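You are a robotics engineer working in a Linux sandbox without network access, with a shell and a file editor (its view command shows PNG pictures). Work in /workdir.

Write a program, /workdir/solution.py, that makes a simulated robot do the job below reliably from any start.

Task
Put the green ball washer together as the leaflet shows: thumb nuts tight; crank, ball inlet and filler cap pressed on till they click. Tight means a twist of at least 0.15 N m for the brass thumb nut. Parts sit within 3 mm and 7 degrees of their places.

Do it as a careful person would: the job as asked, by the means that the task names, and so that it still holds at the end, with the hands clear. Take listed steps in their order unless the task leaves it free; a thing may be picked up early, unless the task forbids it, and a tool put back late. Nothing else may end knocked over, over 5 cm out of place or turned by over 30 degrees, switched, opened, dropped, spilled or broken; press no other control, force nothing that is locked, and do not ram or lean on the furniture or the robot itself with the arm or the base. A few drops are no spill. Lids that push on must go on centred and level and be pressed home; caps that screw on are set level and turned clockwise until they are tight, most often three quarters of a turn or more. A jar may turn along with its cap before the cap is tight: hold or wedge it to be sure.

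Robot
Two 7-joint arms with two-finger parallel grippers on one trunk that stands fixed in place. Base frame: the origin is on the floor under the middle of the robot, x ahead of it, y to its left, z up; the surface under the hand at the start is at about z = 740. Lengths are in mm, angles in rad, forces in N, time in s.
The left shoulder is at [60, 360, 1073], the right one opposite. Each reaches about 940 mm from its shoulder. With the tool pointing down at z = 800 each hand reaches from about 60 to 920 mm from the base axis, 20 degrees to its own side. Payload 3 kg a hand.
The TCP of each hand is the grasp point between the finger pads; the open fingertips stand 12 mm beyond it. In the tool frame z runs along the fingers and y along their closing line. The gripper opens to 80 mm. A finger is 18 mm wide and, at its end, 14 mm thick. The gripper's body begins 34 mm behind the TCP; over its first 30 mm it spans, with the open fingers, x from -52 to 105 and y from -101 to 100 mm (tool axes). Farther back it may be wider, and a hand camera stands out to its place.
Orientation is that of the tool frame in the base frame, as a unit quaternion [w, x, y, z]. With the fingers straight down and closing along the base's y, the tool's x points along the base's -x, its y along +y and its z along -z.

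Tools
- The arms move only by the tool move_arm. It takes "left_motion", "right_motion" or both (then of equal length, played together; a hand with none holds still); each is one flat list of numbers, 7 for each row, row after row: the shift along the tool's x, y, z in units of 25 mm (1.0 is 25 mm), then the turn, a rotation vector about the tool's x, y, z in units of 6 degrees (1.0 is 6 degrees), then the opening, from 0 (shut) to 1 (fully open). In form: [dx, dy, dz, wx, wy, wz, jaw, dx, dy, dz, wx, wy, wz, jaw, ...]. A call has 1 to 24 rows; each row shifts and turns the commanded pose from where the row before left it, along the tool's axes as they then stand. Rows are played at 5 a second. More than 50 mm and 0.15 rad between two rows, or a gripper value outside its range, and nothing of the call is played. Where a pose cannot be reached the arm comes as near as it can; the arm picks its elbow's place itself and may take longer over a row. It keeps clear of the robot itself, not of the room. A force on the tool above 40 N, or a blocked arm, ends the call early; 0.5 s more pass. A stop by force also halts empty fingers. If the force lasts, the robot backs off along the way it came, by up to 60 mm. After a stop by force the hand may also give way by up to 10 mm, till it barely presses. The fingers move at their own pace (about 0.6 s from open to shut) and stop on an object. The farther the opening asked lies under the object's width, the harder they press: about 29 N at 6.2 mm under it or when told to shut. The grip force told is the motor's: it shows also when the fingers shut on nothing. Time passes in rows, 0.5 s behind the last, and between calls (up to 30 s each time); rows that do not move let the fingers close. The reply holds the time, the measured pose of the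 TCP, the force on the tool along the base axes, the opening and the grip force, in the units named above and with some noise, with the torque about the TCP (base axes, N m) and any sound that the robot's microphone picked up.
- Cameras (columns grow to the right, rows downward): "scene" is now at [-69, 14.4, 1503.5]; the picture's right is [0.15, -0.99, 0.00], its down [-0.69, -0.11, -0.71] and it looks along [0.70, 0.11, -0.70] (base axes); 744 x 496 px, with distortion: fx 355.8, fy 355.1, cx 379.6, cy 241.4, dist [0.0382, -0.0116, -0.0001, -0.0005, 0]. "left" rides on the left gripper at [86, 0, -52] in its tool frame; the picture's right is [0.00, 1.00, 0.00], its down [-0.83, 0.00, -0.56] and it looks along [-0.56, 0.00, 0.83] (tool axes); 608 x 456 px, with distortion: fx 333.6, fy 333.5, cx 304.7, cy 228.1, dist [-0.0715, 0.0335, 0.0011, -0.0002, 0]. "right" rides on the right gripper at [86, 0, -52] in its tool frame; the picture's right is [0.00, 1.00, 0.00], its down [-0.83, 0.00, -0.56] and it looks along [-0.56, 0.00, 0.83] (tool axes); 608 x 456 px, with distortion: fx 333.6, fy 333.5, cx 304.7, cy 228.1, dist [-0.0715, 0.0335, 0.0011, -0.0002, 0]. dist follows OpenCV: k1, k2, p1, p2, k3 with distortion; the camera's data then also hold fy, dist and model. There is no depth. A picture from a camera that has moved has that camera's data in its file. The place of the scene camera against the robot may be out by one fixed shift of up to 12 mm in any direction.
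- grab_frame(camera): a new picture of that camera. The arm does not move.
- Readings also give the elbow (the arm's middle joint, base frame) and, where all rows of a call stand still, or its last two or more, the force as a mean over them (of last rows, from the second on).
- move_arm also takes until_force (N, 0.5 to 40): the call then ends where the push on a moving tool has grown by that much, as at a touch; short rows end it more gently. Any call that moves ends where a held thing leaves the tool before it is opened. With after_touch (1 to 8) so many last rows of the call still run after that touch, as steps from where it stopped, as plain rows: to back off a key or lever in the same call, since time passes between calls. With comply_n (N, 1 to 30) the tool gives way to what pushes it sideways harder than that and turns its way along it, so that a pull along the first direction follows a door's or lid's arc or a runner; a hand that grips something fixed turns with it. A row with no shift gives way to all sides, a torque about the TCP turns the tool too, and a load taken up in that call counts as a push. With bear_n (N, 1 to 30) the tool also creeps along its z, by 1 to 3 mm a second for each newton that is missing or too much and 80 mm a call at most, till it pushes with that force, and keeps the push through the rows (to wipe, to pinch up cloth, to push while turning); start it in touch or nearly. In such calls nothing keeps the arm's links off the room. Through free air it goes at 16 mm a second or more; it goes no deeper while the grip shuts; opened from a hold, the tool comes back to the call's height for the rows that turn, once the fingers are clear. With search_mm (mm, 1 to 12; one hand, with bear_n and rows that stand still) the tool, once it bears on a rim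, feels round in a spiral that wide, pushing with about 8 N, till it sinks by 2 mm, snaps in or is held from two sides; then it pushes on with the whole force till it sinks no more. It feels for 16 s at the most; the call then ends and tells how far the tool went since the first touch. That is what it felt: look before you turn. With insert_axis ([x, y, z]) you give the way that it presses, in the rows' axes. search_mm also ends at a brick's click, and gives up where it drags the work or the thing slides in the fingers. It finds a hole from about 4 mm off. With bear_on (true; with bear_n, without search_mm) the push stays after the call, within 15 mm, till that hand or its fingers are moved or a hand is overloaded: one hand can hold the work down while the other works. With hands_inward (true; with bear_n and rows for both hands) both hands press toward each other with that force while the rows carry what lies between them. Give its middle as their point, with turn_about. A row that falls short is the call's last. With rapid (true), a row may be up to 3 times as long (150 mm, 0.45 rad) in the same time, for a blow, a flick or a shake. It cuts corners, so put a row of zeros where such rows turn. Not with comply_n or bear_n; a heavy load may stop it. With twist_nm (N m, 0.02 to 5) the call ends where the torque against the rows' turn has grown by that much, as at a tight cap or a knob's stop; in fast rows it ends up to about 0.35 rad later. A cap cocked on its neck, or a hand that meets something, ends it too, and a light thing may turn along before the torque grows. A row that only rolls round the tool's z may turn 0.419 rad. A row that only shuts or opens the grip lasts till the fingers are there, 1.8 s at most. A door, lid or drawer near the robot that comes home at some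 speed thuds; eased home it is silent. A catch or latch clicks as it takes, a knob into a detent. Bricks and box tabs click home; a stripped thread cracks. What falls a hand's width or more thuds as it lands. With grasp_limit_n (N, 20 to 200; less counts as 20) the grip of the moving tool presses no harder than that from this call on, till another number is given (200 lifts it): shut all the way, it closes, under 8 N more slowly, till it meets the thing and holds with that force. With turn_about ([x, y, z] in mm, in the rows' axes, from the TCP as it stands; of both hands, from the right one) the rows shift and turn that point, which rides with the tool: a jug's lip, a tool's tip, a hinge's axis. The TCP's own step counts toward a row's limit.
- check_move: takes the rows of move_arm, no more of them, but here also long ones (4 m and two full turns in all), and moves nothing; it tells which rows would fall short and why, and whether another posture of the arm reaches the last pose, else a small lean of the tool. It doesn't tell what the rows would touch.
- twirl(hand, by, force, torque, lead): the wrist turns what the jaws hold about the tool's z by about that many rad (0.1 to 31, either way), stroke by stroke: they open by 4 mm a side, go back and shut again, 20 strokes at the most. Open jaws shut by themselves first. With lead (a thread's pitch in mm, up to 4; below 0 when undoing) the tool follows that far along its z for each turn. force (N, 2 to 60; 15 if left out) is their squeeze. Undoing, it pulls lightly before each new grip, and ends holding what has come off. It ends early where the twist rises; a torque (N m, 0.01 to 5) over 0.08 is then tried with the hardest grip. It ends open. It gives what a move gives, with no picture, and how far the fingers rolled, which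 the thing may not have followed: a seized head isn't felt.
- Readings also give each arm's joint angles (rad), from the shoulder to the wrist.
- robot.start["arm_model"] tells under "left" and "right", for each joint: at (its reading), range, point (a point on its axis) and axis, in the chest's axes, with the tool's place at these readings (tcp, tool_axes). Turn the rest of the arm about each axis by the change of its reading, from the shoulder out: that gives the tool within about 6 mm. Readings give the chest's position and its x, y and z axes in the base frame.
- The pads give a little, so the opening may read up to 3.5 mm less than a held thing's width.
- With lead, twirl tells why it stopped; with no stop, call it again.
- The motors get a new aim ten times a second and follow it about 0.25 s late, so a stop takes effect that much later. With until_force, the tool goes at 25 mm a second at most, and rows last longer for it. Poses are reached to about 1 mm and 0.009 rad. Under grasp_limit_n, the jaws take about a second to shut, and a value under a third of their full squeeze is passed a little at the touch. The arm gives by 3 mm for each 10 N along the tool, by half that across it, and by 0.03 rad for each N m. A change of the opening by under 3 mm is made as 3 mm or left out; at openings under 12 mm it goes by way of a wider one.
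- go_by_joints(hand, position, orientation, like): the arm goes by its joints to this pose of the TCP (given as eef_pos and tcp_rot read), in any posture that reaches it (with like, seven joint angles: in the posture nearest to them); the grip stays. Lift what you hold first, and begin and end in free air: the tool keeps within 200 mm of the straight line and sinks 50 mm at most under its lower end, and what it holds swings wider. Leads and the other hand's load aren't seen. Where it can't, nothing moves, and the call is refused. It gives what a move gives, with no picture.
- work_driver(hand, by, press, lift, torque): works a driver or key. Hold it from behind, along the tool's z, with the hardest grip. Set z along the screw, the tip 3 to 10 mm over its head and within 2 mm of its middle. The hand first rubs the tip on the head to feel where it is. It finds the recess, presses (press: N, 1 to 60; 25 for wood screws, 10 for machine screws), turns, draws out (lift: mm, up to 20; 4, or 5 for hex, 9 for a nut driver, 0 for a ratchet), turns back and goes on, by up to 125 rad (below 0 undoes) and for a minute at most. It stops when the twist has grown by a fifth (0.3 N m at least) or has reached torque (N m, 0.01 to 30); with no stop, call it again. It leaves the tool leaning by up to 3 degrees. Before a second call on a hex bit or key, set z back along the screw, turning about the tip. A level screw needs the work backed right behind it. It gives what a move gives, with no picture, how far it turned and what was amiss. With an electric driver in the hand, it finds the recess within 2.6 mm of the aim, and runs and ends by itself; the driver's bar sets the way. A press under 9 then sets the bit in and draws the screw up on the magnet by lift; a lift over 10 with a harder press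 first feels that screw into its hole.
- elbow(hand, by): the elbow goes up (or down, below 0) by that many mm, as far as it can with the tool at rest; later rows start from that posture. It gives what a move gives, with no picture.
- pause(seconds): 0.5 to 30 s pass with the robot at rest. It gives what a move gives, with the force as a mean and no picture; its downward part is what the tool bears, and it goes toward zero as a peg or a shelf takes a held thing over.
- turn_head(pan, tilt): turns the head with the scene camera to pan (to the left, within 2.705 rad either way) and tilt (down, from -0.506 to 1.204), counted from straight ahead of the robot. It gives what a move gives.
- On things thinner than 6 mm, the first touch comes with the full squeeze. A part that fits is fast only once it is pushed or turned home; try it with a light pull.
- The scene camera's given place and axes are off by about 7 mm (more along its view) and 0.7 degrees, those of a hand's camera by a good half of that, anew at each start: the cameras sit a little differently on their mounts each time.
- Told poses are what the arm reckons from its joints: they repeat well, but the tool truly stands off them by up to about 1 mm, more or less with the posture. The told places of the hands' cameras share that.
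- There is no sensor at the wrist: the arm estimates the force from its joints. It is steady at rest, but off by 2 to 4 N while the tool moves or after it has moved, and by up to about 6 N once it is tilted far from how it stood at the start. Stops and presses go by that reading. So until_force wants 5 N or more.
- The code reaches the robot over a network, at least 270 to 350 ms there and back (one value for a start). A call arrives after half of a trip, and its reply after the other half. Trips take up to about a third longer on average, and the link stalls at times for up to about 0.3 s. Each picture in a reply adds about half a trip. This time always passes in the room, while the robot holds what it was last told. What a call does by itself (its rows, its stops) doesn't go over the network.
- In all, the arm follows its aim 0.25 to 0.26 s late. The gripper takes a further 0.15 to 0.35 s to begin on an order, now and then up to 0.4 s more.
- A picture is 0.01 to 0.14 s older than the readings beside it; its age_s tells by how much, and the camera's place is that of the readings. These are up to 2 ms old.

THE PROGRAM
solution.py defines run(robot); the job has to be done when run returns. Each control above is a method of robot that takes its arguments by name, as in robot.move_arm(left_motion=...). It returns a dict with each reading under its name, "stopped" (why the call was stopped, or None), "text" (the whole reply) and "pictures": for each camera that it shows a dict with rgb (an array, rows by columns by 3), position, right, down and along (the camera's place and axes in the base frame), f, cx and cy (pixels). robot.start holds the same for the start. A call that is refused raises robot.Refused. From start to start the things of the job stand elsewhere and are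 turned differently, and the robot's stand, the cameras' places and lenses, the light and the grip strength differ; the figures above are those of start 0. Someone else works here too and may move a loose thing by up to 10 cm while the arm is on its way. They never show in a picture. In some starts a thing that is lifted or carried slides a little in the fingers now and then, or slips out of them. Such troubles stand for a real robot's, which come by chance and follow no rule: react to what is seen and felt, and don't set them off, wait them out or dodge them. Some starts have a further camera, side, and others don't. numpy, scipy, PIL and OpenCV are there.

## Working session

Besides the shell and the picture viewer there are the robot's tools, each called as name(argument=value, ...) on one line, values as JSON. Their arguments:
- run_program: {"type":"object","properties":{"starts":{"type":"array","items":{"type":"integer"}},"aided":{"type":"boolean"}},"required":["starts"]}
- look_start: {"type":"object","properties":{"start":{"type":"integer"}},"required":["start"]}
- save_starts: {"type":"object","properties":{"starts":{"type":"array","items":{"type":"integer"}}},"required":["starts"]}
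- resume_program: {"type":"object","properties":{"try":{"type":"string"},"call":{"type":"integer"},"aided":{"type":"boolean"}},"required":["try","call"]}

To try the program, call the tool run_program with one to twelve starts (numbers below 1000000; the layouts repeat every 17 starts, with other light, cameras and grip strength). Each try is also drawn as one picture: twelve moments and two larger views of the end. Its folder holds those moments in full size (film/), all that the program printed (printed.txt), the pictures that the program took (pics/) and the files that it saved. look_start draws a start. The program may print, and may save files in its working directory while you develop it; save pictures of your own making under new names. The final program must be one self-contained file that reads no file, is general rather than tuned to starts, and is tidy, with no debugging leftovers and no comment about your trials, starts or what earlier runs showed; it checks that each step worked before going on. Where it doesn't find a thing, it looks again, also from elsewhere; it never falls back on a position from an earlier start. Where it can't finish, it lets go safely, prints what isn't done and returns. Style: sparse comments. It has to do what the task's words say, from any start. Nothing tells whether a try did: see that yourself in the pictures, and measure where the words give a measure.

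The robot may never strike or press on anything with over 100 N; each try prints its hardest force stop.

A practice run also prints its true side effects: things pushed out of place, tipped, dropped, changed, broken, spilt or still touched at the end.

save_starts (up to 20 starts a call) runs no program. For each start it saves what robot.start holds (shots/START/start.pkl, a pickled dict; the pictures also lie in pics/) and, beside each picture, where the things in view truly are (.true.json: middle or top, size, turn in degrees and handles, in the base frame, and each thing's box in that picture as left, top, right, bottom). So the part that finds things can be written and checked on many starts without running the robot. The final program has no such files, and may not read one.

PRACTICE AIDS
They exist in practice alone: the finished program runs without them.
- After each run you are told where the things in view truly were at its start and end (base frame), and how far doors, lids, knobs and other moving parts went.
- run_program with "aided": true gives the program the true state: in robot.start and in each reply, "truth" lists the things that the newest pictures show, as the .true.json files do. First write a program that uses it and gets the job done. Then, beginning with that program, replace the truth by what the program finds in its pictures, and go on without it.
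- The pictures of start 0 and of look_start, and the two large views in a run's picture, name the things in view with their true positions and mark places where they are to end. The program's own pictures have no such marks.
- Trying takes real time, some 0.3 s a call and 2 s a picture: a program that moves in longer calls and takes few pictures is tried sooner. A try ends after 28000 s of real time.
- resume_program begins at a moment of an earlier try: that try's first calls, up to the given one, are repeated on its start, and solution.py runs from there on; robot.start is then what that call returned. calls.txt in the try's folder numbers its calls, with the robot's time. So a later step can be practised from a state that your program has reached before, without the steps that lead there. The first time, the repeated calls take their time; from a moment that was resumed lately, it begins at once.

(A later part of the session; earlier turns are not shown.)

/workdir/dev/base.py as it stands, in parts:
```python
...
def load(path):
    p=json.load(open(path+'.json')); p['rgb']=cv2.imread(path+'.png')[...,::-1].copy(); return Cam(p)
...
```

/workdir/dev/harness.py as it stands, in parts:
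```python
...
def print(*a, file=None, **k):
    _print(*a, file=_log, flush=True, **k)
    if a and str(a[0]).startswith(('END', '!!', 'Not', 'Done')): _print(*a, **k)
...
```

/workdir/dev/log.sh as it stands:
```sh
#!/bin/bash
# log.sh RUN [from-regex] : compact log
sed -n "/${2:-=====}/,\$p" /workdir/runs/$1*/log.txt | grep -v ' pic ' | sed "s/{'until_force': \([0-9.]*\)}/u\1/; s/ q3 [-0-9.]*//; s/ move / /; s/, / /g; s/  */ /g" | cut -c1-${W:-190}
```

```bash
cd /workdir; python3 dev/sum.py 032 'pad|bearing|roller' 230
```

```text
== far brush pad
   113 Lw50 Lw50 r16/31.5 S[0.92 0.39 11.3 ] =1.81 [0.5 0.6 0.3 | 0 0 0.1]
   114 Lw50 r18/33.6 S[-0.21 -0.14 14.75] =1.62 [0.5 -0.6 1.6 | 0.3 0.2 0]
   116 Lw50 r18/33.7 S[04 -0.16 13.72] =1.86 [0.1 0.6 0.9 | 0.1 0.1 -0.6]
   128 Lw50 r20/19.5 =1.71 [0.4 -0.3 0.7 | 0.1 -0.5 -0.1]
   129 Lw50 r18/34.1 S[06 0.31 13.44] =1.76 [0.7 0.2 1.1 | 0 -0.2 -0.1]
   132 Lw50 r16/17.5 =1.7 [0.2 -0.1 0.4 | -0.1 -0.3 0.2]
   134 Lw50 r16/34.3 S[0.46 0.16 13.05] =1.79 [0.2 0.4 0.9 | -0.1 0.2 -0.4]
   135 Lw50 r16/33.9 S[0.21 05 12.84] =1.71 [0.2 -0.6 0.9 | -0.3 -0.1 0.9]
   136 Lw4 r18/17.1 =1.76 [1.0 -0.2 -1.5 | -0.1 0.2 -0.3]
   137 Lw50 r16/33.7 S[-1.22 0.72 11.92] =1.78 [0.5 0.5 0.4 | -0.1 -0.3 0]
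   139 Lw50 r18/32.9 S[-1.16 1.14 12.84] =1.82 [0.5 -0.4 0.6 | 0 0 0]
   141 Lw50 r18/33.8 S[08 0.84 13.34] =1.72 [0.2 -0.1 0.9 | 0.1 -0.4 -0.4]
== near brush pad
   113 Lw50 r20/63.6 S[3.15 1.37 39.64] SLID [-0.1 -0.2 -4.1 | 0 -8.7 -0.1] 1.56 first 1.52 r18/34.5 S[3.36 -0.24 13.54] =1.77 [0.3 -0.1 0.9 | -0.2 -0.2 -0.2]
   114 Lw50 SLID [-0.4 -0.6 -11.7 | -0.2 5.8 0] 1.93 first 1.6 T:the brush pad slipped out of the fin Lw57~ Lw50~ Lw50 r18/17.6 =1.85 [0.2 0.1 -2.0 | -0.1 0.7 -0.1]
   116 Lw4 r18/17.8 =1.65 [1.1 0.1 -0.9 | 0 0.4 0.5]
   128 Lw4 T:the brush pad slipped out of the fin Lw50~ T:the brush pad is hidden from the han Lw50~ Lw50 r16/16.5 =1.9 [0.1 0.1 -1.4 | -0.2 0.6 -0.3]
   129 Lw50 T:the brush pad slipped out of the fin Lw60~ Rw50 SLID [0.1 0.5 0.4 | 0.1 -4.6 0] 1.79 first 1.48 r12/19.8 S[-2.51 -1.06 5.98] =1.48 [0 -0.1 -1.8 | 0 0.1 -0.1]
   132 Lw50 r16/33.7 S[1.01 0.35 11.83] =1.7 [0.2 -0.2 1.0 | 0.1 0.1 -0.1]
   134 Lw50 r18/17.6 =1.92 [0.2 0.3 -2.1 | -0.2 0.7 0.3]
   135 Lw50 r16/32.7 S[0.61 0.27 12.2 ] =1.82 [0.3 0.4 0.3 | 0 0.2 -0.1]
   136 Lw50 r16/16.8 =1.59 [0.2 -0.3 -2.1 | 0.2 0.7 -0.3]
   137 Lw50 SLID [0 0 -0.7 | -0.2 1.6 0] 1.39 first 1.24 SLID [1.8 0.5 0 | 0 -0.1 0.1] 1.46 first 1.24 r14/60.9 S[1.08 -1.07 32.6 ] =1.27 [0 0 1.4 | 0 0.3 0]
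   139 Lw50 r20/33.5 S[0.25 0.51 16.83] =1.73 [0.3 -0.3 1.4 | 0 -0.1 -0.3]
   141 Lw4 SLID [1.1 0.1 -2.1 | 0 2.6 0] 1.8 first 1.88 r16/16.0 =1.72 [1.0 -0.1 -0.5 | 0 0.2 -0.5]
== right lower bearing
   113 Rw13 SLID [0.1 0 0.5 | 0 2.8 0] 1.72 first 1.79 r2/45.4 S[-1.09 -0.23 0.95] =1.86 [-0.2 0 0.7 | -0.2 0 0.1]
   114 Rw33~ Lw13 Lw13 r1/1.2 =1.91 [-0.1 -0.5 0.5 | 0.1 0.2 0.4]
   116 Lw13 r2/45.8 S[-1. 08 -0.12] =1.8 [-0.3 -0.3 0.1 | 0.1 0 0.1]
   128 Lw13 r2/2.3 =1.86 [-0.3 0.2 0.1 | 0 0.3 -0.6]
   129 Rw13 SLID [1.1 0 0 | 0 0 0] 1.76 first 1.69 r1/45.0 S[-1.5 03 -0. ] =1.82 [-0.1 0.3 -0.9 | -0.3 0 0.3]
   132 Rw33~ Lw13 r1/1.0 =1.95 [-0.3 -0.1 0.2 | 0 0 0.1]
   134 Rw13 r1/1.1 =1.74 [-0.2 0 -0.4 | 0.2 -0.4 -0.2]
   135 Rw13 r1/45.3 S[-0.52 0.46 0.1 ] =1.88 [-0.2 0.3 0.3 | -0.2 -0.1 -0.1]
   136 Rw13 r1/1.0 =1.86 [-0.2 -0.4 0.2 | -0.1 0.1 0.4]
   137 Rw13 SLID [0.1 -0.1 0.5 | 0 2.5 0] 1.81 first 1.76 r1/45.0 S[-0.62 -0.27 0.87] =1.86 [-0.3 -0.1 0.6 | 0 -0.2 -0.3]
   139 Rw13 r1/1.4 =1.87 [-0.3 -0.5 -0.3 | 0 -0.1 0.3]
   141 Rw13 r1/0.6 =1.89 [-0.2 0.3 0.8 | -0.1 -0.2 0.4]
== left lower bearing
   113 Rw36~ T:there is no room to take the lower b Rw36~ Lw13 r1/1.2 =1.85 [-0.3 0.1 -0.1 | 0 -0.2 0.1]
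   114 NONE Lw22~ SHOVE Lw22~ T:the lower bearing slipped out of the Lw13 r1/0.4 =1.95 [-0.2 -0.3 0.5 | 0.2 -0.1 0.1] SHOVE
   116 Rw28~ Lw13 Lw13 SLID [1.4 0 0 | 0 0 0] 1.6 first 1.79 r2/45.7 S[-1.33 01 -0.1 ] =1.78 [-0.2 0 -0.6 | 0.1 -0.2 -0.2]
   128 Lw33~ Lw13 r1/2.1 =1.88 [-0.2 -0.3 0.6 | 0 0.1 -0.2]
   129 Rw33~ Lw13 SLID [0.1 0 0.3 | 0 1.8 0] 1.85 first 1.74 r2/45.5 S[-0.59 0.5 0.53] =1.86 [-0.4 0.4 -0.2 | 0.1 -0.1 0.2]
   132 Rw13 r2/2.2 =1.88 [-0.3 0 -0.1 | 0.1 -0.2 0.1]
   134 Rw33~ Rw13 SLID [1.7 0.1 0 | 0 0 0] 1.67 first 1.73 r4/4.0 =1.7 [-0.1 0.1 0.2 | 0 -0.1 0]
   135 Lw13 r2/1.9 =1.8 [-0.2 0.3 -0.3 | 0.2 -0.3 0.1]
   136 Rw35~ T:there is no room to take the lower b Rw36~ Lw13 r1/0.8 =1.92 [-0.2 0.1 0 | -0.1 0.2 -0.2]
   137 Rw33~ Lw13 r4/3.5 =1.86 [-0.2 -0.2 0.1 | 0.2 0.1 0]
   139 Rw33~ Lw13 r2/2.4 =1.9 [-0.3 -0.1 -0.2 | 0 0.1 0.2]
   141 Rw33~ Lw13 r1/1.1 =1.85 [-0.3 -0.3 -0.2 | 0 -0.3 -0.1]
== roller
   113 Rw44 SLID [0.8 -0.5 -6.6 | 0.1 -6.1 0.2] 1.66 first 1.38 r1/1.3 =1.56 [0.4 -0.9 -0.5 | 0.2 0 0.1]
   114 Lw44 Lw44 r1/3.6 r4/3.9 =1.04 [0 0 0.9 | -0.2 0 -0.5] =1.19 [0.4 1.1 -1.3 | -1.4 0 0] =1.56 [-0.9 0.9 -3.8 | -1.1 -0.1 2.1]
   116 Lw44 SLID [-0.4 0 -0.7 | -0.6 0.6 0.4] 1.7 first 1.53 r1/0.6 =1.6 [0.4 0.4 -1.0 | 0.3 0 0.2]
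   128 NONE Rw44 SHOVE Lw44 r1/0.4 =1.62 [0.1 0.1 -0.5 | 0.2 -0.1 0] SHOVE
   129 Rw44 r1/2.9 =1.51 [-0.5 -0.2 -2.2 | 0.3 -0.1 -0.3]
   132 Rw44 r1/1.5 =1.59 [0.5 0 -1.1 | 0.3 0 0.1]
   134 Rw44 r1/1.7 =1.55 [0.2 -0.8 -0.5 | 0.2 0 0.2]
   135 Rw44 r1/1.4 =1.61 [0 0 -1.1 | 0.1 -0.1 0]
   136 Rw44 r1/1.7 =1.56 [-0.1 0.5 -0.5 | 0.2 -0.1 0.1]
   137 Rw44 r1/1.6 =1.56 [0.4 -0.8 -0.4 | 0.4 -0.1 0.1]
   139 Rw44 r1/2.2 =1.63 [-0.1 -1.3 -0.9 | 0.1 -0.1 -0.2]
   141 Rw44 r1/0.6 =1.65 [0.3 0 -0.2 | 0.3 0 0.3]
== right upper bearing
   113 Rw13 SLID [-0.1 0.1 -0.4 | 0 -0.6 0] 1.67 first 1.61 r1/0.9 =1.66 [-0.2 -0.3 0.2 | 0.4 -0.1 0]
   114 Rw13 r1/1.2 =1.67 [-0.1 0.3 1.5 | -0.2 0 -0.1]
   116 Lw13 r1/28.9 S[-1.19 0.13 -0.2 ] =1.66 [-0.1 0.2 -0.1 | -0.3 0.2 0.4]
   128 Lw13 r1/1.7 =1.75 [-0.2 -0.2 0.3 | 0.1 0 0.1]
   129 Rw13 SLID [0 0.1 -0.8 | 0 -0.1 -0.1] 1.73 first 1.6 r1/0.7 =1.7 [-0.1 -0.3 -0.9 | 0.3 0 0.3]
   132 Rw13 SLID [-1.0 0.1 0 | 0 0 -0.1] 1.73 first 1.7 r1/1.2 =1.67 [0.2 0.4 0.1 | 0.1 -0.2 0.1]
   134 Rw13 r1/1.6 =1.67 [0 -0.1 0.3 | 0.5 -0.1 0.1]
   135 Rw13 r1/29.8 S[-1.55 -0.21 -0.3 ] =1.69 [-0.2 -0.3 -0.1 | 0.5 0.1 0.1]
   136 Rw13 r1/1.1 =1.63 [-0.1 -0.1 0.8 | 0.3 -0.2 0]
   137 Rw13 r1/0.9 =1.65 [0 -0.2 0.5 | 0.9 0 0.1]
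   139 Rw13 r1/1.1 =1.78 [0 -0.3 0.6 | 0.4 0.2 0.1]
   141 Rw13 r1/0.6 =1.75 [-0.3 0 0.8 | 0.2 0 0.1]
== left upper bearing
   113 Rw13 r1/1.1 =1.62 [0.3 0.3 0.2 | -0.4 -0.2 0]
   114 Lw13 r1/25.8 S[1.87 -0.13 -5.9 ] =1.18 [-0.1 -0.2 -1.0 | -0.1 -0.1 0.9] =1.6 [0.1 -0.1 -5.8 | 0 0 0.5]
   116 Lw13 r1/29.5 S[-1.04 0.52 -0. ] =1.6 [0.2 0.1 0.2 | -0.2 0.3 0]
   128 Lw13 r1/1.6 =1.75 [0.2 -0.1 0 | -0.1 -0.2 -0.1]
   129 Rw13 r1/28.6 S[-1.28 -0.53 -0.2 ] =1.67 [0 -0.3 -1.3 | 0.4 0.1 0.2]
   132 Rw13 r1/30.2 S[-0.21 -1.05 0.4 ] =1.76 [0.2 0.3 -0.1 | -0.1 0.1 -0.1]
   134 Rw13 r1/0.6 =1.69 [0.1 0.4 0.1 | 0 -0.2 -0.3]
   135 Rw13 r1/1.6 =1.71 [0.4 -0.1 -0.1 | 0.2 0 -0.1]
   136 Rw13 r1/1.1 =1.67 [0 0.4 0.1 | -0.3 0 0]
   137 Rw13 r1/0.6 =1.61 [-0.2 0.2 0 | -0.8 0.1 0]
   139 Lw13 r1/1.4 =1.76 [0.3 -0.2 0.3 | -0.1 0 0.2]
   141 Rw13 r1/1.6 =1.73 [-0.1 -0.4 0.7 | 0.1 0 0.3]
```

```bash
cd /workdir; python3 dev/sum.py 032 'crank|lid|cap|inlet|sign' 420
```

```text
== crank
   113 Rw19 r0/1.6 pressed 16 [1.38 -67.59 66.72] True =0.36 [-0.3 -1.6 -0.4 | -0.4 -0.5 0.5] True
   114 Rw19 r0/11.1 S[2.86 2.58 2.7 ] pressed 16 [2.3 -65.22 69.11] True =0.39 [-0.2 1.5 -0.5 | -0.8 0.1 0.1] True
   116 Rw19 T:the crank slipped out of the fingers Rw19 SLID [0.2 0.1 -0.7 | 0 0.3 -0.1] 1.58 first 1.42 SLID [0.1 0 -2.6 | 0.2 -3.0 -0.1] 1.55 first 1.42 r0/1.4 pressed 16 [2.37 -67.56 67.52] True =0.54 [-0.2 -2.0 -0.2 | 0.1 -0.5 0.1] True
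   128 Rw20~ T:the crank slipped out of the fingers Rw19 SLID [0 0.1 -0.4 | -0.1 0.4 0.1] 1.84 first 1.58 r0/0.0 T:something is in the way. Rw19 r0/0.1 T:something is in the way. Rw19 r0/-0.6 T:something is in the way. Rw19 SLID [0.1 0 -0.5 | 0.1 0.5 -0.1] 1.79 first 1.69 r0/-0.7 T:something is in the way. Rw19 r0/-0.7 T:something is in the way. Rw19 SLID [-0.1 0 -0.4 | -0.1 0.7 0.1] 1.83 first 1.62 SLID [0 0 0.4 | 0.2 -2.5
   129 Rw19 r0/11.0 S[0.3 2.03 -2.79] pressed 16 [0.89 -65.48 64.12] True =0.42 [-0.1 -1.6 -0.1 | -0.1 0 0] True
   132 Rw19 r0/1.3 pressed 16 [1.82 -67.84 65.89] True =0.48 [-0.1 -1.2 0 | 0.1 -0.3 0.2] True
   134 Rw19 r0/0.6 pressed 16 [1.06 -67.58 66.82] True =0.48 [0.1 -1.6 0.1 | 0.8 -0.3 0.2] True
   135 Rw19 r0/0.2 pressed 16 [1.81 -66.71 67.07] True =0.53 [-0.1 -2.8 -0.2 | -0.8 0.2 0.1] True
   136 Rw19 r0/1.3 pressed 16 [1.55 -67.91 67.37] True =0.39 [-0.3 -2.1 -0.5 | -0.6 -0.4 0.3] True
   137 Rw19 r0/1.6 pressed 16 [2.33 -68.15 66.91] True =0.43 [0 -0.9 0.1 | 1.1 -0.5 0.1] True
   139 Rw19 r0/-0.1 pressed 16 [0.91 -66.72 66.82] True =0.46 [-0.1 -1.6 -0.2 | -0.3 0.2 0.1] True
   141 Rw19 r0/0.8 pressed 16 [1.78 -67.15 67.3 ] True =0.43 [0.1 -3.9 0 | -0.7 0.7 0] True
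== lid
   113 Lw14 r0/0.5 =1.87 [0 -0.4 -0.7 | 0 -0.1 -0.2]
   114 Lw70 r0/0.4 =1.75 [0.7 0 -0.5 | 0.2 0.1 0]
   116 Lw70 r0/0.2 =1.85 [0.7 0.2 -0.5 | 0.1 0.2 0.2]
   129 Lw70 r0/0.1 =1.8 [0.3 0 -0.2 | 0 0.1 0]
   132 Lw14 r0/0.5 =1.83 [0 -0.2 -0.5 | 0.2 -0.1 0]
   134 Lw70 r0/0.3 =1.81 [0.4 0 -0.3 | 0 0 -0.1]
   135 Lw70 r0/0.3 =1.78 [0.5 -0.1 -0.4 | 0 0 0.2]
   136 Lw70 r0/0.2 =1.75 [0.4 0.1 -0.4 | 0.1 0 0]
   137 Lw70 r0/15.8 S[-1.97 2.01 02] =1.79 [0.4 0.1 -0.4 | 0 0 0.1]
   139 Lw70 r0/0.3 =1.8 [0.3 0.1 -0.3 | -0.1 0.2 0.1]
   141 Lw14 r0/0.6 =1.86 [0 -0.1 -0.6 | 0.3 0 -0.1]
== filler cap
   113 Lw30 r0/5.8 S[-1.83 1.32 1.72] pressed [-0.94 0.9 08] True =1.43 [-0.1 0.4 -0.4 | 0 -0.3 0] True
   114 Lw30 r0/5.8 S[-2.21 0.42 1.53] pressed [-1.06 0.31 09] True =1.61 [-0.4 0.2 0 | 0 -0.3 0.1] True
   116 Lw30 r0/5.4 S[-2.07 0.94 1.32] pressed [-1.19 0.89 01] True =1.46 [-0.1 0.3 -0.3 | 0 0 0] True
   129 Lw30 r0/7.3 S[-1.55 1.12 1.63] pressed [-1.15 1.22 0.41] True =1.48 [-0.3 0.1 0.1 | 0.1 -0.2 0] True
   132 Lw30 T:the hand met something at the filler Lw30 T:the hand met something at the filler Lw30 T:the hand met something at the filler Lw30 r0/1.2 pressed [0.74 1.43 -0.1 ] True =1.17 [-0.2 -0.2 0.1 | 0.1 -0.2 0] True
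   134 Lw30 r0/5.7 S[-2.05 1.06 1.62] pressed [-0.79 0.79 0.18] True =1.51 [-0.2 0.2 -0.1 | -0.1 -0.2 0] True
   135 Lw30 r0/1.2 pressed [0.12 0.23 -0.7 ] True =1.55 [-0.3 0.2 -0.1 | -0.1 -0.1 0] True
   136 Lw30 r0/1.1 pressed [-0.36 09 0.1 ] True =1.45 [-0.2 0.2 -0.1 | 0 -0.1 0] True
   137 Lw30 r0/7.0 S[-0.77 1.63 1.64] pressed [-1.15 1.46 0.14] True =1.51 [-0.3 0.3 -0.2 | -0.1 -0.3 0] True
   139 Lw30 r0/5.6 S[-1.35 1.5 1.72] pressed [-0.58 1.13 0.49] True =1.47 [-0.3 0.1 0.1 | 0 -0.2 0] True
   141 Lw30 r0/5.4 S[-1.63 0.79 0.12] =1.58 [-0.1 0.1 -0.2 | 0 0 0] True
== ball inlet
   113 Lw58 r0/1.6 pressed [-0.67 0.48 07] True =1.76 [-0.6 -0.1 0.1 | 0.1 0 0] True
   114 Lw58 r0/1.3 pressed [0.39 0.34 09] True =1.75 [0.2 0.3 0.4 | 0.1 0.4 -0.1] True
   116 Lw58 r0/1.5 pressed [01 0.86 03] True =1.76 [0.3 0.8 0.4 | 0.1 0.5 0] True
   129 Lw58 r0/1.3 pressed [0.51 0.7 09] True =1.83 [0.3 0.6 0.2 | 0 0.2 -0.1] True
   132 Lw58 r0/5.7 S[-0.34 0.68 1.58] pressed [-0.99 0.78 0.18] True =1.75 [-0.7 0.2 0.4 | 0.1 0.2 0.1] True
   134 Lw58 r0/1.3 pressed [0.35 0.46 09] True =1.73 [0.2 0.1 0.5 | 0 0.3 -0.1] True
   135 Lw58 r0/1.2 pressed [0.66 0.5 08] True =1.75 [0 0.7 0.5 | -0.1 0.3 -0.1] True
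   136 Lw58 r0/0.9 pressed [0.43 07 09] True =1.77 [-0.1 0.5 0.2 | 0.1 0.3 0] True
   137 Lw58 r0/1.4 pressed [0.44 0.82 08] True =1.78 [0.3 -0.1 0.2 | 0 0.2 0.1] True
   139 Lw58 r0/1.6 pressed [-0.58 0.93 0.37] True =1.72 [0 0.2 0.5 | -0.1 0.4 0] True
   141 Lw58 r0/1.2 pressed [-0.21 0.23 0. ] True =1.73 [-0.3 0.1 0.3 | 0.2 0.4 0] True
== sign
   113 Lw60 Lw60 r0/0.4 =1.57 [0.5 -0.4 -0.7 | 0.1 0.1 -0.5]
   114 Lw60 r0/0.4 =1.91 [0.1 -0.6 -1.4 | 0.1 -1.9 0]
   116 Lw60 r0/0.7 =1.92 [-0.2 -0.1 -1.2 | 0.1 -1.6 0]
   129 Lw60 SLID [0.4 -0.1 0 | -0.2 -0.7 0.1] 1.54 first 1.69 r0/0.2 =1.82 [1.6 -0.4 -0.4 | -0.1 1.3 -0.2]
   132 NONE NONE NONE NONE NONE NONE NONE NONE
   134 Lw60 r0/0.4 =1.64 [0 0.2 -1.1 | -0.2 -1.1 -0.2]
   135 Lw60 r0/20.1 S[1.76 07 0.1 ] =1.87 [0.7 -0.4 -0.9 | -0.1 -0.1 -0.1]
   136 Lw60 SLID [0.6 0 -0.5 | 0.1 0.3 -0.1] 1.64 first 1.75 r0/-0.1 =1.91 [0.6 0.1 -1.0 | 0 -0.1 0]
   137 Lw60 r0/19.0 S[09 08 08] =1.62 [0.6 -0.4 -0.8 | 0 -0.1 0.2]
   139 Lw60 r0/1.7 =1.88 [-0.5 -0.2 -1.0 | -0.1 0.1 -0.6]
   141 Lw60 r0/21.0 S[-1.04 -3.47 20.5 ] SLID [0.3 0.2 -0.6 | -0.1 -4.9 0] 1.38 first 1.3 r0/19.8 S[6.38 6.29 19.81] SLID [-0.2 0 0.1 | 0 5.2 0] 1.51 first 1.3 r0/20.1 S[-2.79 1.31 4.99] T:the sign does not go in. Lw60 Lw60 T:the arm did not get there. T:the arm did not get there. T:the arm did not get there. T:the arm did not get there. T:the arm did not get there. T:the arm did not get there. T:the arm did not get there. 
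```

```bash
cd /workdir; W=170 dev/log.sh 032_start141 '===== sign' | head -70
```

```text
===== sign
PLAN sign 0.3s cost 6.0 left w60 tool [914.4 259.6 809.6 | 1.8 -30.0 6.6] -> [712.8 60.2 909.4 | -0.5 -30.0 -2.0]
 #496 1169s l n16 [914.5 260.1 914.7] F[-0.2 -0.5 -0.6] o71.4 g0.1 
 #497 1172s l n12 [915.0 258.9 854.8] F[0.0 0.6 0.4] o71.4 g0.0 u12.0 
 observe 0.6s sign1.7 
 #499 1174s l n1 [916.7 258.6 856.0] F[-1.0 0.3 -0.1] o71.4 g0.0 
 #500 1177s l n10 [916.1 259.1 809.0] F[-1.4 -0.3 -1.1] o71.4 g0.0 u10 
 #501 1179s l n1 [916.1 258.9 809.1] F[-1.5 -0.3 -1.0] o59.2 g39.8 
 fit sign [0.7 0.7 -0.0 | 0.1 0.0 0.1] share 0.36 like 0.94
 #503 1183s l n10 [916.4 259.3 879.8] F[-0.5 0.1 -0.3] o59.2 g39.7 
 fit sign [-0.2 -0.0 0.0 | 0.0 -0.1 0.0] share 0.43 like 0.85
 #505 1188s l n18 [712.0 60.0 959.3] F[-1.4 0.2 -0.8] o59.2 g40.3 
 #506 1190s l n5 [711.8 60.0 938.2] F[-1.0 1.4 -0.8] o59.2 g39.6 u12.0 
 fit sign [-0.1 0.0 0.0 | -0.0 0.1 0.0] share 0.40 like 0.85
 washer [ 0.12 -0.01 -0.19] [0. 0.76]
 #508 1192s l n2 [712.0 59.4 931.8] F[-0.7 0.0 -0.4] o59.2 g39.8 
 #509 1193s l n3 [712.6 59.4 932.0] F[-1.2 -0.7 -0.4] o59.2 g39.9 
 #510 1195s l n8 [712.7 59.1 929.9] F[-1.5 -0.3 -1.6] o59.2 g40.1 u8 stopped in row 3 (left hand): TOUCH
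 rise 0.0 left 21.0
 #511 1212s l n3 [711.4 56.1 929.4] F[3.1 -1.1 6.2] o59.2 g39.7 {'bear_n': 8 'search_mm': 3 'insert_axis': [0.5005238349012302 0.001509811835501404 0.8657214397044741]} t
 SEARCHED [-1.04 -3.47 20.5 ]
 #512 1214s l n11 [710.4 56.0 929.3] F[-0.7 0.4 -1.1] o59.2 g39.8 u8 stopped in row 5 (left hand): TOUCH
 #513 1215s l n2 [710.5 55.9 939.0] F[-0.7 0.7 -1.3] o59.2 g39.4 
 fit sign [2.0 -0.0 -0.0 | -0.0 -0.2 0.0] share 0.36 like 0.85
 SLID [0.3 0.2 -0.6 | -0.1 -4.9 0.0] 1.38 first 1.3
 washer [-0.28 0.21 0.1 ] [0. 0.76]
 #515 1217s l n1 [713.0 58.4 939.7] F[-1.8 -0.4 1.0] o59.2 g39.9 
 fit sign [0.7 -0.2 0.0 | 0.2 0.3 -0.0] share 0.59 like 0.84
 washer [-0.13 -0.2 0.02] [0. 0.72]
 #517 1219s l n2 [713.0 59.4 931.9] F[-2.3 0.3 0.1] o59.2 g39.9 
 #518 1220s l n3 [712.7 59.9 932.6] F[-1.5 -0.1 -0.6] o59.2 g39.5 
 #519 1222s l n3 [713.7 59.8 932.5] F[-0.3 -0.4 -1.4] o59.2 g40.1 
 #520 1223s l n8 [714.1 59.2 929.3] F[-1.1 0.8 -1.3] o59.2 g39.6 u8 stopped in row 3 (left hand): TOUCH
 rise 0.0 left 19.8
 #521 1234s l n3 [719.9 65.9 929.3] F[-3.8 4.0 9.4] o59.2 g40.2 {'bear_n': 8 'search_mm': 4 'insert_axis': [0.4297104350118714 0.003781441213254385 0.9029588267159576]} t
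 SEARCHED [ 6.38 6.29 19.81]
 #522 1235s l n10 [720.0 64.6 929.3] F[-1.3 0.7 -0.7] o59.2 g39.9 u8 stopped in row 4 (left hand): TOUCH
 #523 1237s l n3 [719.1 64.2 939.1] F[-0.4 0.1 -1.3] o59.2 g39.7 
 fit sign [-1.3 -0.3 0.0 | 0.1 0.4 -0.1] share 0.40 like 0.84
 SLID [-0.2 0.0 0.1 | -0.0 5.2 0.0] 1.51 first 1.3
 washer [ 0.12 0.09 -0.01] [0. 0.79]
 #525 1239s l n3 [710.9 58.7 938.9] F[-1.6 1.2 -0.5] o59.2 g40.3 
 fit sign [-0.5 -0.1 -0.0 | -0.0 -0.2 0.0] share 0.60 like 0.85
 washer [ 0.15 -0.12 -0.08] [0. 0.77]
 #527 1241s l n2 [711.0 59.2 932.0] F[-1.1 0.1 0.3] o59.2 g40.1 
 #528 1242s l n3 [712.2 59.4 932.7] F[-1.8 -0.6 0.2] o59.2 g40.0 
 #529 1244s l n3 [711.6 59.4 932.2] F[-0.8 -0.1 -1.2] o59.2 g40.2 
 #530 1246s l n8 [711.6 58.8 929.5] F[-1.1 -0.2 -1.7] o59.2 g39.9 u8 stopped in row 3 (left hand): TOUCH
 rise 0.0 left 20.1
 #531 1256s l n3 [709.0 61.0 914.4] F[-0.4 0.2 -0.4] o59.2 g40.4 {'bear_n': 8 'search_mm': 5 'insert_axis': [0.5068246046800474 0.0028218761409443713 0.8620445795351642]}
 SEARCHED [-2.79 1.31 4.99]
 #532 1257s l n3 [709.0 60.7 914.2] F[-2.0 0.0 6.6] o59.2 g40.0 u8 
 #533 1260s l n6 [709.3 61.3 935.3] F[-1.4 0.3 -1.4] o59.2 g39.9 
Trouble: the sign does not go in.
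 #534 1263s l n15 [915.6 259.0 960.0] F[-1.3 -1.5 -0.2] o59.2 g40.3 
 #535 1267s l n12 [916.3 259.5 904.9] F[-1.0 0.0 -0.9] o59.2 g39.8 u12.0 
 #536 1271s l n19 [917.3 259.1 823.8] F[-1.6 -0.6 0.1] o59.2 g40.2 u10 stopped in row 19 (left hand): TOUCH
 #537 1273s l n4 [917.5 259.0 823.7] F[-4.2 -0.3 5.6] o59.2 g40.2 u6 
 #538 1275s l n1 [917.4 258.9 823.6] F[-1.8 -0.8 -0.4] o72.2 g0.1 
 #539 1278s l n11 [916.6 259.6 903.9] F[-0.3 -0.6 -0.3] o72.2 g0.0 
PLAN sign 0.2s cost 8.7 left w60 tool [916.1 259.2 809.6 | 46.2 0.6 -172.5] -> [712.8 60.2 909.4 | -46.0 0.9 171.8]
 #540 1284s l n24 [917.0 259.1 860.6] F[-0.4 0.7 -0.3] o72.2 g0.0 
 #541 1286s l n4 [916.6 258.9 854.6] F[-0.6 0.7 -1.3] o72.2 g0.1 
 spot sign [863.6 255.7 741.5] up [-1 0 0] yaw -167 0.72+0.80 vis 1.00 range 219 next [1 0 0] 0.66+0.79
 observe 1.8s +sign LOST sign [916.08 259.22 779.5 ]
PLAN sign 0.2s cost 15.4 left w60 tool [848.8 252.1 755.9 | 3.9 -32.8 13.1] -> [698.3 60.7 894.5 | -84.9 1.7 156.5]
 #543 1294s l n24 [862.1 253.3 855.1] F[-0.6 0.7 0.0] o72.2 g0.1 
 #544 1296s l n6 [848.9 252.0 854.0] F[-1.0 1.2 0.0] o72.2 g0.1 
 #545 1298s l n3 [849.0 251.8 840.4] F[-1.5 -0.1 0.3] o72.2 g0.1 u12.0 
 spot sign [857.8 249.6 741.5] up [1 0 0] yaw 105 0.67+0.45 vis 1.00 range 142 next [1 0 0] 0.64+0.45
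```

```bash
cd /workdir; W=210 dev/log.sh 032_start141 '#545' | head -40 | cut -c1-210; echo ......; W=200 dev/log.sh 032_start132 '===== filler' | grep -v '^ fit\|^ washer' | head -60
```

```text
 #545 1298s l n3 [849.0 251.8 840.4] F[-1.5 -0.1 0.3] o72.2 g0.1 u12.0 
 spot sign [857.8 249.6 741.5] up [1 0 0] yaw 105 0.67+0.45 vis 1.00 range 142 next [1 0 0] 0.64+0.45
 observe 0.7s sign0.4 
 #547 1300s elbo l n0 [849.0 252.0 840.3] F[-0.4 1.0 -0.3] M[0.01 -0.31 0.01] o72.2 g0.0 {'by': 200} left hand out of reach approached as far as the arm can: row 1
 #548 1302s l n1 [849.0 252.0 840.4] F[-0.7 0.5 0.0] o72.2 g0.0 
 #549 1306s l n17 [849.0 252.0 759.7] F[-0.4 0.0 -0.1] o72.2 g0.0 u10 
 #550 1308s l n5 [849.2 251.8 755.0] F[-1.7 -0.9 -0.5] o72.2 g0.2 u6 
 #551 1310s l n1 [849.1 251.7 755.0] F[-1.7 -0.9 -0.4] o58.8 g40.3 
 fit sign [-0.0 0.1 0.5 | -0.1 -0.6 0.3] share 0.62 like 0.97
 #553 1313s l n12 [848.6 251.9 866.1] F[-0.4 0.9 -0.6] o58.8 g40.3 
 fit sign [0.0 0.1 0.5 | -0.0 0.2 0.0] share 0.49 like 0.97
 #555 1320s l n24 [744.5 119.4 944.7] F[-1.7 -0.1 -0.7] o58.8 g40.3 
 #556 1322s l n8 [715.2 78.9 946.1] F[0.1 -0.4 0.2] o58.8 g39.7 left hand out of reach approached as far as the arm can: row 5 (row 5: joint 6 7 at its end (1 is at the shoulder); short by 3.0 mm and 0.035 rad)
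Trouble: the arm did not get there.
 #557 1323s l n24 [719.8 82.7 946.5] F[-0.4 0.5 -0.9] o58.8 g39.6 left hand out of reach approached as far as the arm can: row 2 (row 2: joint 6 7 at its end (1 is at the shoulder); short by 3.0 mm and 0.052 ra
Trouble: the arm did not get there.
 #558 1325s l n24 [725.2 86.4 946.6] F[-1.2 -0.1 -1.3] o58.8 g39.7 left hand out of reach approached as far as the arm can: row 2 (row 2: joint 6 7 at its end (1 is at the shoulder); short by 3.0 mm and 0.052 r
Trouble: the arm did not get there.
 #559 1326s l n24 [729.0 90.2 947.0] F[-0.5 1.2 -1.1] o58.8 g39.8 left hand out of reach approached as far as the arm can: row 2 (row 2: joint 6 7 at its end (1 is at the shoulder); short by 3.0 mm and 0.052 ra
Trouble: the arm did not get there.
 #560 1327s l n24 [733.7 93.4 947.0] F[-0.6 0.2 -0.7] o58.8 g40.1 left hand out of reach approached as far as the arm can: row 2 (row 2: joint 6 7 at its end (1 is at the shoulder); short by 3.0 mm and 0.052 ra
Trouble: the arm did not get there.
 #561 1328s l n24 [737.7 96.8 946.3] F[-0.5 -0.2 -0.7] o58.8 g39.8 left hand out of reach approached as far as the arm can: row 2 (row 2: joint 6 7 at its end (1 is at the shoulder); short by 4.0 mm and 0.052 r
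Trouble: the arm did not get there.
 #562 1330s l n24 [739.5 98.3 947.1] F[-0.6 0.4 -0.9] o58.8 g40.0 left hand out of reach approached as far as the arm can: row 2 (row 2: joint 6 7 at its end (1 is at the shoulder); short by 5.0 mm and 0.087 ra
Trouble: the arm did not get there.
 #563 1335s l n24 [780.5 156.1 936.2] F[-1.0 -0.7 -2.0] o58.8 g39.7 left hand out of reach approached as far as the arm can: row 11 (row 11: joint 5 6 7 at its end (1 is at the shoulder); short by 8.0 mm and 0.
Trouble: the arm did not get there.
 #564 1336s l n18 [781.7 156.4 936.1] F[-1.0 -0.1 -2.2] o58.8 g39.9 left hand out of reach approached as far as the arm can: row 2 (row 2: joint 5 6 7 at its end (1 is at the shoulder); short by 5.0 mm and 0.08
Trouble: the arm did not get there.
 #565 1338s l n18 [781.7 156.3 936.1] F[-0.7 -0.3 -2.0] o58.8 g39.6 left hand out of reach approached as far as the arm can: row 2 (row 2: joint 5 6 7 at its end (1 is at the shoulder); short by 5.0 mm and 0.08
Trouble: the arm did not get there.
 #566 1339s l n18 [783.3 157.8 935.9] F[-0.7 1.5 -2.4] o58.8 g39.9 left hand out of reach approached as far as the arm can: row 2 (row 2: joint 5 6 7 at its end (1 is at the shoulder); short by 5.0 mm and 0.087
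Trouble: the arm did not get there.
 #567 1340s l n18 [784.1 158.4 935.6] F[0.0 0.9 -1.5] o58.8 g40.4 left hand out of reach approached as far as the arm can: row 2 (row 2: joint 5 6 7 at its end (1 is at the shoulder); short by 5.0 mm and 0.087 
Trouble: the arm did not get there.
 #568 1342s l n18 [784.2 158.4 935.8] F[0.0 0.9 -1.5] o58.8 g39.7 left hand out of reach approached as far as the arm can: row 2 (row 2: joint 5 6 7 at its end (1 is at the shoulder); short by 5.0 mm and 0.087 
Trouble: the arm did not get there.
 #569 1343s l n18 [784.2 158.4 935.8] F[0.0 0.9 -1.6] o58.8 g39.8 left hand out of reach approached as far as the arm can: row 2 (row 2: joint 5 6 7 at its end (1 is at the shoulder); short by 5.0 mm and 0.087 
Trouble: the arm did not get there.
......
===== filler cap
PLAN filler cap 0.5s cost 2.6 left w30 tool [808.6 327.7 762.8 | 0.0 -0.0 0.0] -> [774.6 50.7 860.6 | -0.0 -0.0 -30.3]
 #512 1184s l n14 [809.4 328.2 869.5] F[0.2 -1.4 0.2] o41.8 g0.1 
 #513 1186s l n6 [808.6 327.5 841.2] F[0.2 -1.1 1.7] o41.8 g0.1 u12.0 
 spot sign [719.9 425.7 780.8] up [0 0 1] yaw -69 0.39+0.71 vis 0.01 range 151 
 observe 0.7s cap0.5 
 #515 1189s l n1 [808.7 327.6 841.6] F[0.2 -1.0 1.5] o41.8 g0.1 
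 #516 1193s l n16 [808.9 327.6 779.3] F[0.5 -0.9 0.1] o41.8 g0.0 u10 stopped in row 16 (left hand): TOUCH
 #517 1195s l n8 [808.8 326.7 841.4] F[0.9 -0.4 -2.4] o41.8 g0.1 
Trouble: the hand met something at the filler cap.
PLAN filler cap 0.6s cost 3.7 left w30 tool [808.1 327.5 764.2 | 0.0 -10.0 0.0] -> [774.6 50.7 862.0 | -2.6 -9.8 -30.2]
 #518 1197s l n4 [808.5 328.0 841.6] F[0.6 -0.3 -0.3] o41.8 g0.0 
 observe 0.3s cap0.2 
 #520 1199s l n1 [808.4 327.8 841.5] F[0.1 -0.6 -0.2] o41.8 g0.1 
 #521 1203s l n16 [809.6 327.0 782.5] F[2.3 0.7 3.2] o41.8 g0.1 u10 stopped in row 15 (left hand): TOUCH
 #522 1206s l n8 [808.9 327.1 841.4] F[0.5 -0.6 -0.5] o41.8 g0.1 
Trouble: the hand met something at the filler cap.
PLAN filler cap 0.7s cost 5.0 left w30 tool [808.3 327.4 765.3 | -0.0 -20.0 -0.0] -> [774.6 50.7 863.1 | -5.3 -19.5 -30.0]
 #523 1208s l n4 [808.9 327.1 841.9] F[0.7 -0.2 0.4] o41.8 g0.1 
 observe 0.4s cap0.3 
 #525 1210s l n1 [808.8 327.5 841.7] F[0.6 -0.8 -0.8] o41.8 g0.1 
 #526 1214s l n16 [808.4 327.2 784.1] F[0.2 -0.8 -0.1] o41.8 g0.0 u10 stopped in row 15 (left hand): TOUCH
 #527 1216s l n8 [808.0 327.5 842.4] F[0.1 -0.1 -1.9] o41.8 g0.1 
Trouble: the hand met something at the filler cap.
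PLAN filler cap 0.7s cost 5.9 left w30 tool [808.0 327.2 764.2 | 3.9 9.5 -44.9] -> [774.6 50.7 862.0 | 10.5 6.0 -119.9]
 #528 1220s l n10 [808.0 327.3 842.0] F[1.6 0.0 -1.6] o41.8 g0.1 
 spot sign [791.8 431.8 780.8] up [0 0 1] yaw 176 0.37+0.68 vis 0.88 range 143 
 observe 0.3s cap0.7 
 #530 1221s l n1 [808.5 327.9 842.4] F[1.7 -0.5 -0.3] o41.8 g0.0 
 #531 1225s l n16 [807.8 328.5 764.5] F[0.4 -0.9 1.0] o41.8 g0.1 u10 
 #532 1227s l n1 [808.0 328.4 764.6] F[1.2 -0.1 -0.1] o28.6 g31.4 
 #534 1231s l n12 [808.1 328.0 867.1] F[0.6 0.8 -2.0] o28.6 g32.5 
 #536 1236s l n16 [774.3 51.5 900.4] F[-0.1 -0.6 0.4] o28.6 g31.9 
 #537 1238s l n5 [774.4 51.9 879.0] F[-0.4 0.7 0.1] o28.6 g31.6 u12.0 
 #539 1239s l n2 [774.6 50.9 871.9] F[-0.3 -0.8 2.2] o28.6 g31.6 
 #540 1241s l n3 [774.7 50.7 872.1] F[-1.6 -0.4 0.8] o28.6 g32.2 
 #541 1243s l n6 [775.2 51.6 863.6] F[0.1 3.2 2.8] o28.6 g32.4 u8 
 rise 0.0 left 1.2
 #542 1245s l n11 [775.4 52.0 862.3] F[-1.1 1.9 2.6] o28.6 g31.8 u25 heard: snap stopped in row 8 (left hand): TOUCH
 pressed [ 0.74 1.43 -0.1 ] True
 #543 1247s l n1 [775.0 50.9 861.6] F[0.4 -0.1 0.0] o35.5 g0.0 
 #544 1249s l n5 [774.6 50.9 892.4] F[0.0 -2.0 -1.0] o35.5 g0.1 
 seated 1.17 [-0.2 -0.2 0.1 | 0.1 -0.2 0.0] True
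===== ball inlet
PLAN ball inlet 0.3s cost 1.7 left w58 tool [721.4 446.5 764.8 | 0.0 -0.0 0.0] -> [672.7 50.6 862.6 | -0.0 -0.0 -30.1]
 #546 1254s l n19 [720.8 445.8 901.1] F[-0.6 -1.6 -0.8] o69.5 g0.1 
 #547 1258s l n12 [721.1 446.5 842.3] F[-0.2 -0.7 1.7] o69.5 g0.0 u12.0 
 spot ball inlet [720.9 446.7 756.3] up [0 0 1] yaw -0 0.59+0.81 vis 1.00 range 162 
 observe 0.3s +ball inlet 
 #549 1260s l n1 [721.0 446.6 842.5] F[-0.2 -0.7 1.9] o69.5 g0.1 
 #550 1264s l n16 [720.7 446.7 765.8] F[-0.6 1.1 -1.1] o69.5 g0.1 u10 
 #551 1266s l n1 [720.7 446.7 765.9] F[-0.5 1.2 -0.8] o57.3 g32.2 
 #553 1269s l n12 [720.0 447.1 867.6] F[0.3 -0.9 -1.8] o57.3 g31.7 
 #555 1275s l n19 [671.3 50.7 916.9] F[0.6 1.3 -0.2] o57.3 g32.0 
 #556 1277s l n8 [672.0 50.5 882.1] F[0.8 0.3 1.2] o57.3 g31.6 u12.0 
 #558 1279s l n2 [672.4 50.4 875.2] F[0.7 0.1 1.6] o57.3 g32.0 
 #559 1280s l n3 [672.5 50.8 875.3] F[1.0 -0.9 0.6] o57.3 g32.4 
 #560 1282s l n3 [672.7 50.3 875.0] F[-0.4 -0.9 0.5] o57.3 g32.0 
 #561 1284s l n6 [672.5 50.6 869.4] F[0.8 -0.1 -1.3] o57.3 g32.0 u8 stopped in row 6 (left hand): TOUCH
 rise 0.0 left 5.7
```

```bash
cd /workdir; grep -n 'sign' runs/032_start132/log.txt | cut -c1-200 | head -30; W=200 dev/log.sh 032_start132 '===== sign' | head -30; python3 - <<'E'
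import json,glob
for s in glob.glob('/workdir/shots/*'):
    n=int(s.split('/')[-1])
    if n%17==132%17:
        f=glob.glob(s+'/pics/*scene*.true.json')[0]
        d=json.load(open(f))
        print(n, json.dumps(d)[:3000])
        break
E
```

```text
108:     spot sign [794.1 433.3 780.8] up [0 0 1] yaw -3 0.35+0.65 vis 1.00 range 285 next [0 0 1] 0.34+0.56
118:     spot sign [785.4 207.8 780.8] up [0 0 1] yaw -99 0.37+0.85 vis 0.14 range 392 
813:     spot sign [719.9 425.7 780.8] up [0 0 1] yaw -69 0.39+0.71 vis 0.01 range 151 
838:     spot sign [791.8 431.8 780.8] up [0 0 1] yaw 176 0.37+0.68 vis 0.88 range 143 
899:===== sign
905:     spot sign [ 476.3 -192.4  742.8] up [1 0 0] yaw 90 0.51+0.64 vis 0.53 range 478 next [1 0 0] 0.51+0.64
906:     spot sign [475.   20.3 742.8] up [1 0 0] yaw -90 0.53+0.60 vis 0.47 range 355 next [1 0 0] 0.53+0.60
910:     spot sign [468.6 279.3 742.8] up [1 0 0] yaw -180 0.57+0.49 vis 0.45 range 471 next [1 0 0] 0.55+0.50
926:     spot sign [794.3 434.3 780.8] up [0 0 1] yaw -4 0.36+0.68 vis 1.00 range 287 next [0 0 1] 0.35+0.64
930:     spot sign [951.5 683.1 742.8] up [1 0 0] yaw -90 0.53+0.55 vis 0.19 range 461 next [1 0 0] 0.53+0.55
934:     spot sign [844.6 452.9 742.8] up [1 0 0] yaw -84 0.63+0.52 vis 0.65 range 412 next [1 0 0] 0.63+0.51
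942:     spot sign [ 470.7 -370.9  742.8] up [1 0 0] yaw 90 0.43+0.69 vis 0.33 range 318 next [1 0 0] 0.43+0.69
958:     spot sign [ 821.9 -573.8  742.8] up [1 0 0] yaw -180 0.64+0.48 vis 0.70 range 413 next [1 0 0] 0.64+0.48
962:     spot sign [ 595.  -578.6  742.8] up [1 0 0] yaw -90 0.65+0.42 vis 0.73 range 417 next [1 0 0] 0.64+0.42
966:     spot sign [455.2 207.4 742.8] up [1 0 0] yaw 85 0.60+0.61 vis 0.78 range 268 next [1 0 0] 0.60+0.61
967:     observe 0.6s +sign 
968:PLAN sign 12.6s NONE
969:PLAN sign 11.6s NONE
970:PLAN sign 11.5s NONE
971:PLAN sign 11.8s NONE
975:     observe 0.5s sign6.5 LOST sign [455.15 207.38 742.75]
976:PLAN sign 11.5s NONE
977:PLAN sign 11.3s NONE
978:PLAN sign 11.5s NONE
979:PLAN sign 11.5s NONE
980:!! Stuck there is no way to bring the sign to its seat
982:Not fitted ['sign'] unsure []
===== sign
 #568 1301s l n7 [686.4 54.4 921.7] F[-0.9 0.3 -0.6] o80.0 g0.1 
 observe 0.3s 
 #570 1305s l n12 [710.8 87.1 931.4] F[-0.2 -0.1 -0.2] o80.0 g0.0 
 spot sign [ 476.3 -192.4 742.8] up [1 0 0] yaw 90 0.51+0.64 vis 0.53 range 478 next [1 0 0] 0.51+0.64
 spot sign [475. 20.3 742.8] up [1 0 0] yaw -90 0.53+0.60 vis 0.47 range 355 next [1 0 0] 0.53+0.60
 observe 3.5s 
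 #572 1315s l n24 [704.1 16.9 930.5] F[0.4 -0.5 -0.6] o80.0 g0.1 
 spot sign [468.6 279.3 742.8] up [1 0 0] yaw -180 0.57+0.49 vis 0.45 range 471 next [1 0 0] 0.55+0.50
 observe 1.2s 
 #574 1320s l n12 [607.8 305.2 939.8] F[0.5 -0.1 -0.2] o80.0 g0.0 
 observe 0.9s 
 #576 1324s l n7 [748.7 294.7 939.6] F[-0.8 1.1 1.0] o80.0 g0.1 
 observe 0.5s 
 #578 1328s l n8 [778.1 198.6 894.7] F[1.0 -0.9 -0.6] o80.0 g0.1 
 observe 0.0s 
 #580 1330s l n8 [593.3 193.7 894.2] F[1.7 0.8 -0.3] o80.0 g0.0 
 observe 0.7s 
 #582 1335s l n11 [682.3 454.2 930.8] F[-0.7 -3.3 0.7] o80.0 g0.1 
 spot sign [794.3 434.3 780.8] up [0 0 1] yaw -4 0.36+0.68 vis 1.00 range 287 next [0 0 1] 0.35+0.64
 observe 0.5s 
 #584 1338s l n7 [810.0 373.0 894.6] F[-0.7 0.4 -0.8] o80.0 g0.1 
 spot sign [951.5 683.1 742.8] up [1 0 0] yaw -90 0.53+0.55 vis 0.19 range 461 next [1 0 0] 0.53+0.55
 observe 0.5s 
 #586 1342s l n9 [579.9 373.3 893.8] F[2.7 0.4 -0.4] o80.0 g0.0 
 spot sign [844.6 452.9 742.8] up [1 0 0] yaw -84 0.63+0.52 vis 0.65 range 412 next [1 0 0] 0.63+0.51
 observe 0.7s 
 #588 1346s l n12 [548.4 54.1 894.3] F[0.2 2.0 -0.4] o80.0 g0.0 
 observe 1.6s 
 #590 1353s l n18 [431.0 469.1 1020.0] F[0.3 -1.2 -0.7] o80.0 g0.1 
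13 {"time_s": 0.0, "things": [{"name": "blue brush pad", "centre": [882.0, 211.0, 770.0], "size": [50.0, 18.0, 60.0], "yaw": -99.0, "tilt": 0, "foot_top_z": [740.0, 800.0], "box": [333, 183, 350, 203]}, {"name": "white lower bearing", "centre": [704.0, -115.0, 748.0], "size": [14.0, 34.0, 16.0], "yaw": -87.0, "tilt": 0, "foot_top_z": [740.0, 756.0], "box": [444, 239, 451, 252]}, {"name": "black upper bearing", "centre": [709.0, -207.0, 756.0], "size": [14.0, 34.0, 31.0], "yaw": -114.0, "tilt": 0, "foot_top_z": [740.0, 771.0], "box": [475, 236, 486, 253]}, {"name": "blue brush pad", "centre": [792.0, 210.0, 770.0], "size": [50.0, 18.0, 60.0], "yaw": -117.0, "tilt": 0, "foot_top_z": [740.0, 800.0], "box": [330, 200, 346, 223]}, {"name": "white lower bearing", "centre": [713.0, -146.0, 748.0], "size": [14.0, 34.0, 16.0], "yaw": -91.0, "tilt": 0, "foot_top_z": [740.0, 756.0], "box": [455, 237, 462, 250]}, {"name": "black upper bearing", "centre": [696.0, -336.0, 756.0], "size": [14.0, 34.0, 31.0], "yaw": -64.0, "tilt": 0, "foot_top_z": [740.0, 771.0], "box": [523, 242, 538, 259]}, {"name": "cream brush roller", "centre": [823.0, -164.0, 772.0], "size": [52.0, 52.0, 143.0], "yaw": 20.0, "tilt": 90, "foot_top_z": [743.0, 801.0], "box": [440, 203, 486, 223]}, {"name": "green washer lid", "centre": [660.0, 219.0, 752.0], "size": [148.0, 182.0, 25.0], "yaw": -85.0, "tilt": 0, "foot_top_z": [740.0, 765.0], "box": [294, 227, 354, 275]}, {"name": "white flag sign", "centre": [795.0, 432.0, 780.0], "size": [60.0, 4.0, 70.0], "yaw": -94.0, "tilt": 0, "foot_top_z": [745.0, 815.0], "box": [251, 193, 274, 211]}, {"name": "red-handled crank", "centre": [629.0, -111.0, 750.0], "size": [62.0, 20.0, 55.0], "yaw": 3.0, "tilt": 90, "foot_top_z": [740.0, 760.0], "box": [436, 255, 457, 275]}, {"name":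 "brass thumb nut", "centre": [528.0, -158.0, 746.0], "size": [22.0, 22.0, 12.0], "yaw": -87.0, "tilt": 0, "foot_top_z": [740.0, 752.0], "box": [462, 293, 472, 302]}, {"name": "brass thumb nut", "centre": [568.0, -287.0, 746.0], "size": [22.0, 22.0, 12.0], "yaw": -119.0, "tilt": 0, "foot_top_z": [740.0, 752.0], "box": [513, 284, 524, 293]}, {"name": "brass thumb nut", "centre": [579.0, -191.0, 746.0], "size": [22.0, 22.0, 12.0], "yaw": -77.0, "tilt": 0, "foot_top_z": [740.0, 752.0], "box": [474, 278, 484, 287]}, {"name": "brass thumb nut", "centre": [639.0, -274.0, 746.0], "size": [22.0, 22.0, 12.0], "yaw": -90.0, "tilt": 0, "foot_top_z": [740.0, 752.0], "box": [504, 263, 514, 271]}, {"name": "yellow ball inlet", "centre": [721.0, 446.0, 755.0], "size": [58.0, 58.0, 31.0], "yaw": -87.0, "tilt": 0, "foot_top_z": [740.0, 771.0], "box": [240, 215, 263, 236]}, {"name": "blue filler cap", "centre": [809.0, 326.0, 750.0], "size": [30.0, 30.0, 20.0], "yaw": -116.0, "tilt": 0, "foot_top_z": [740.0, 760.0], "box": [295, 206, 306, 215]}]}
```

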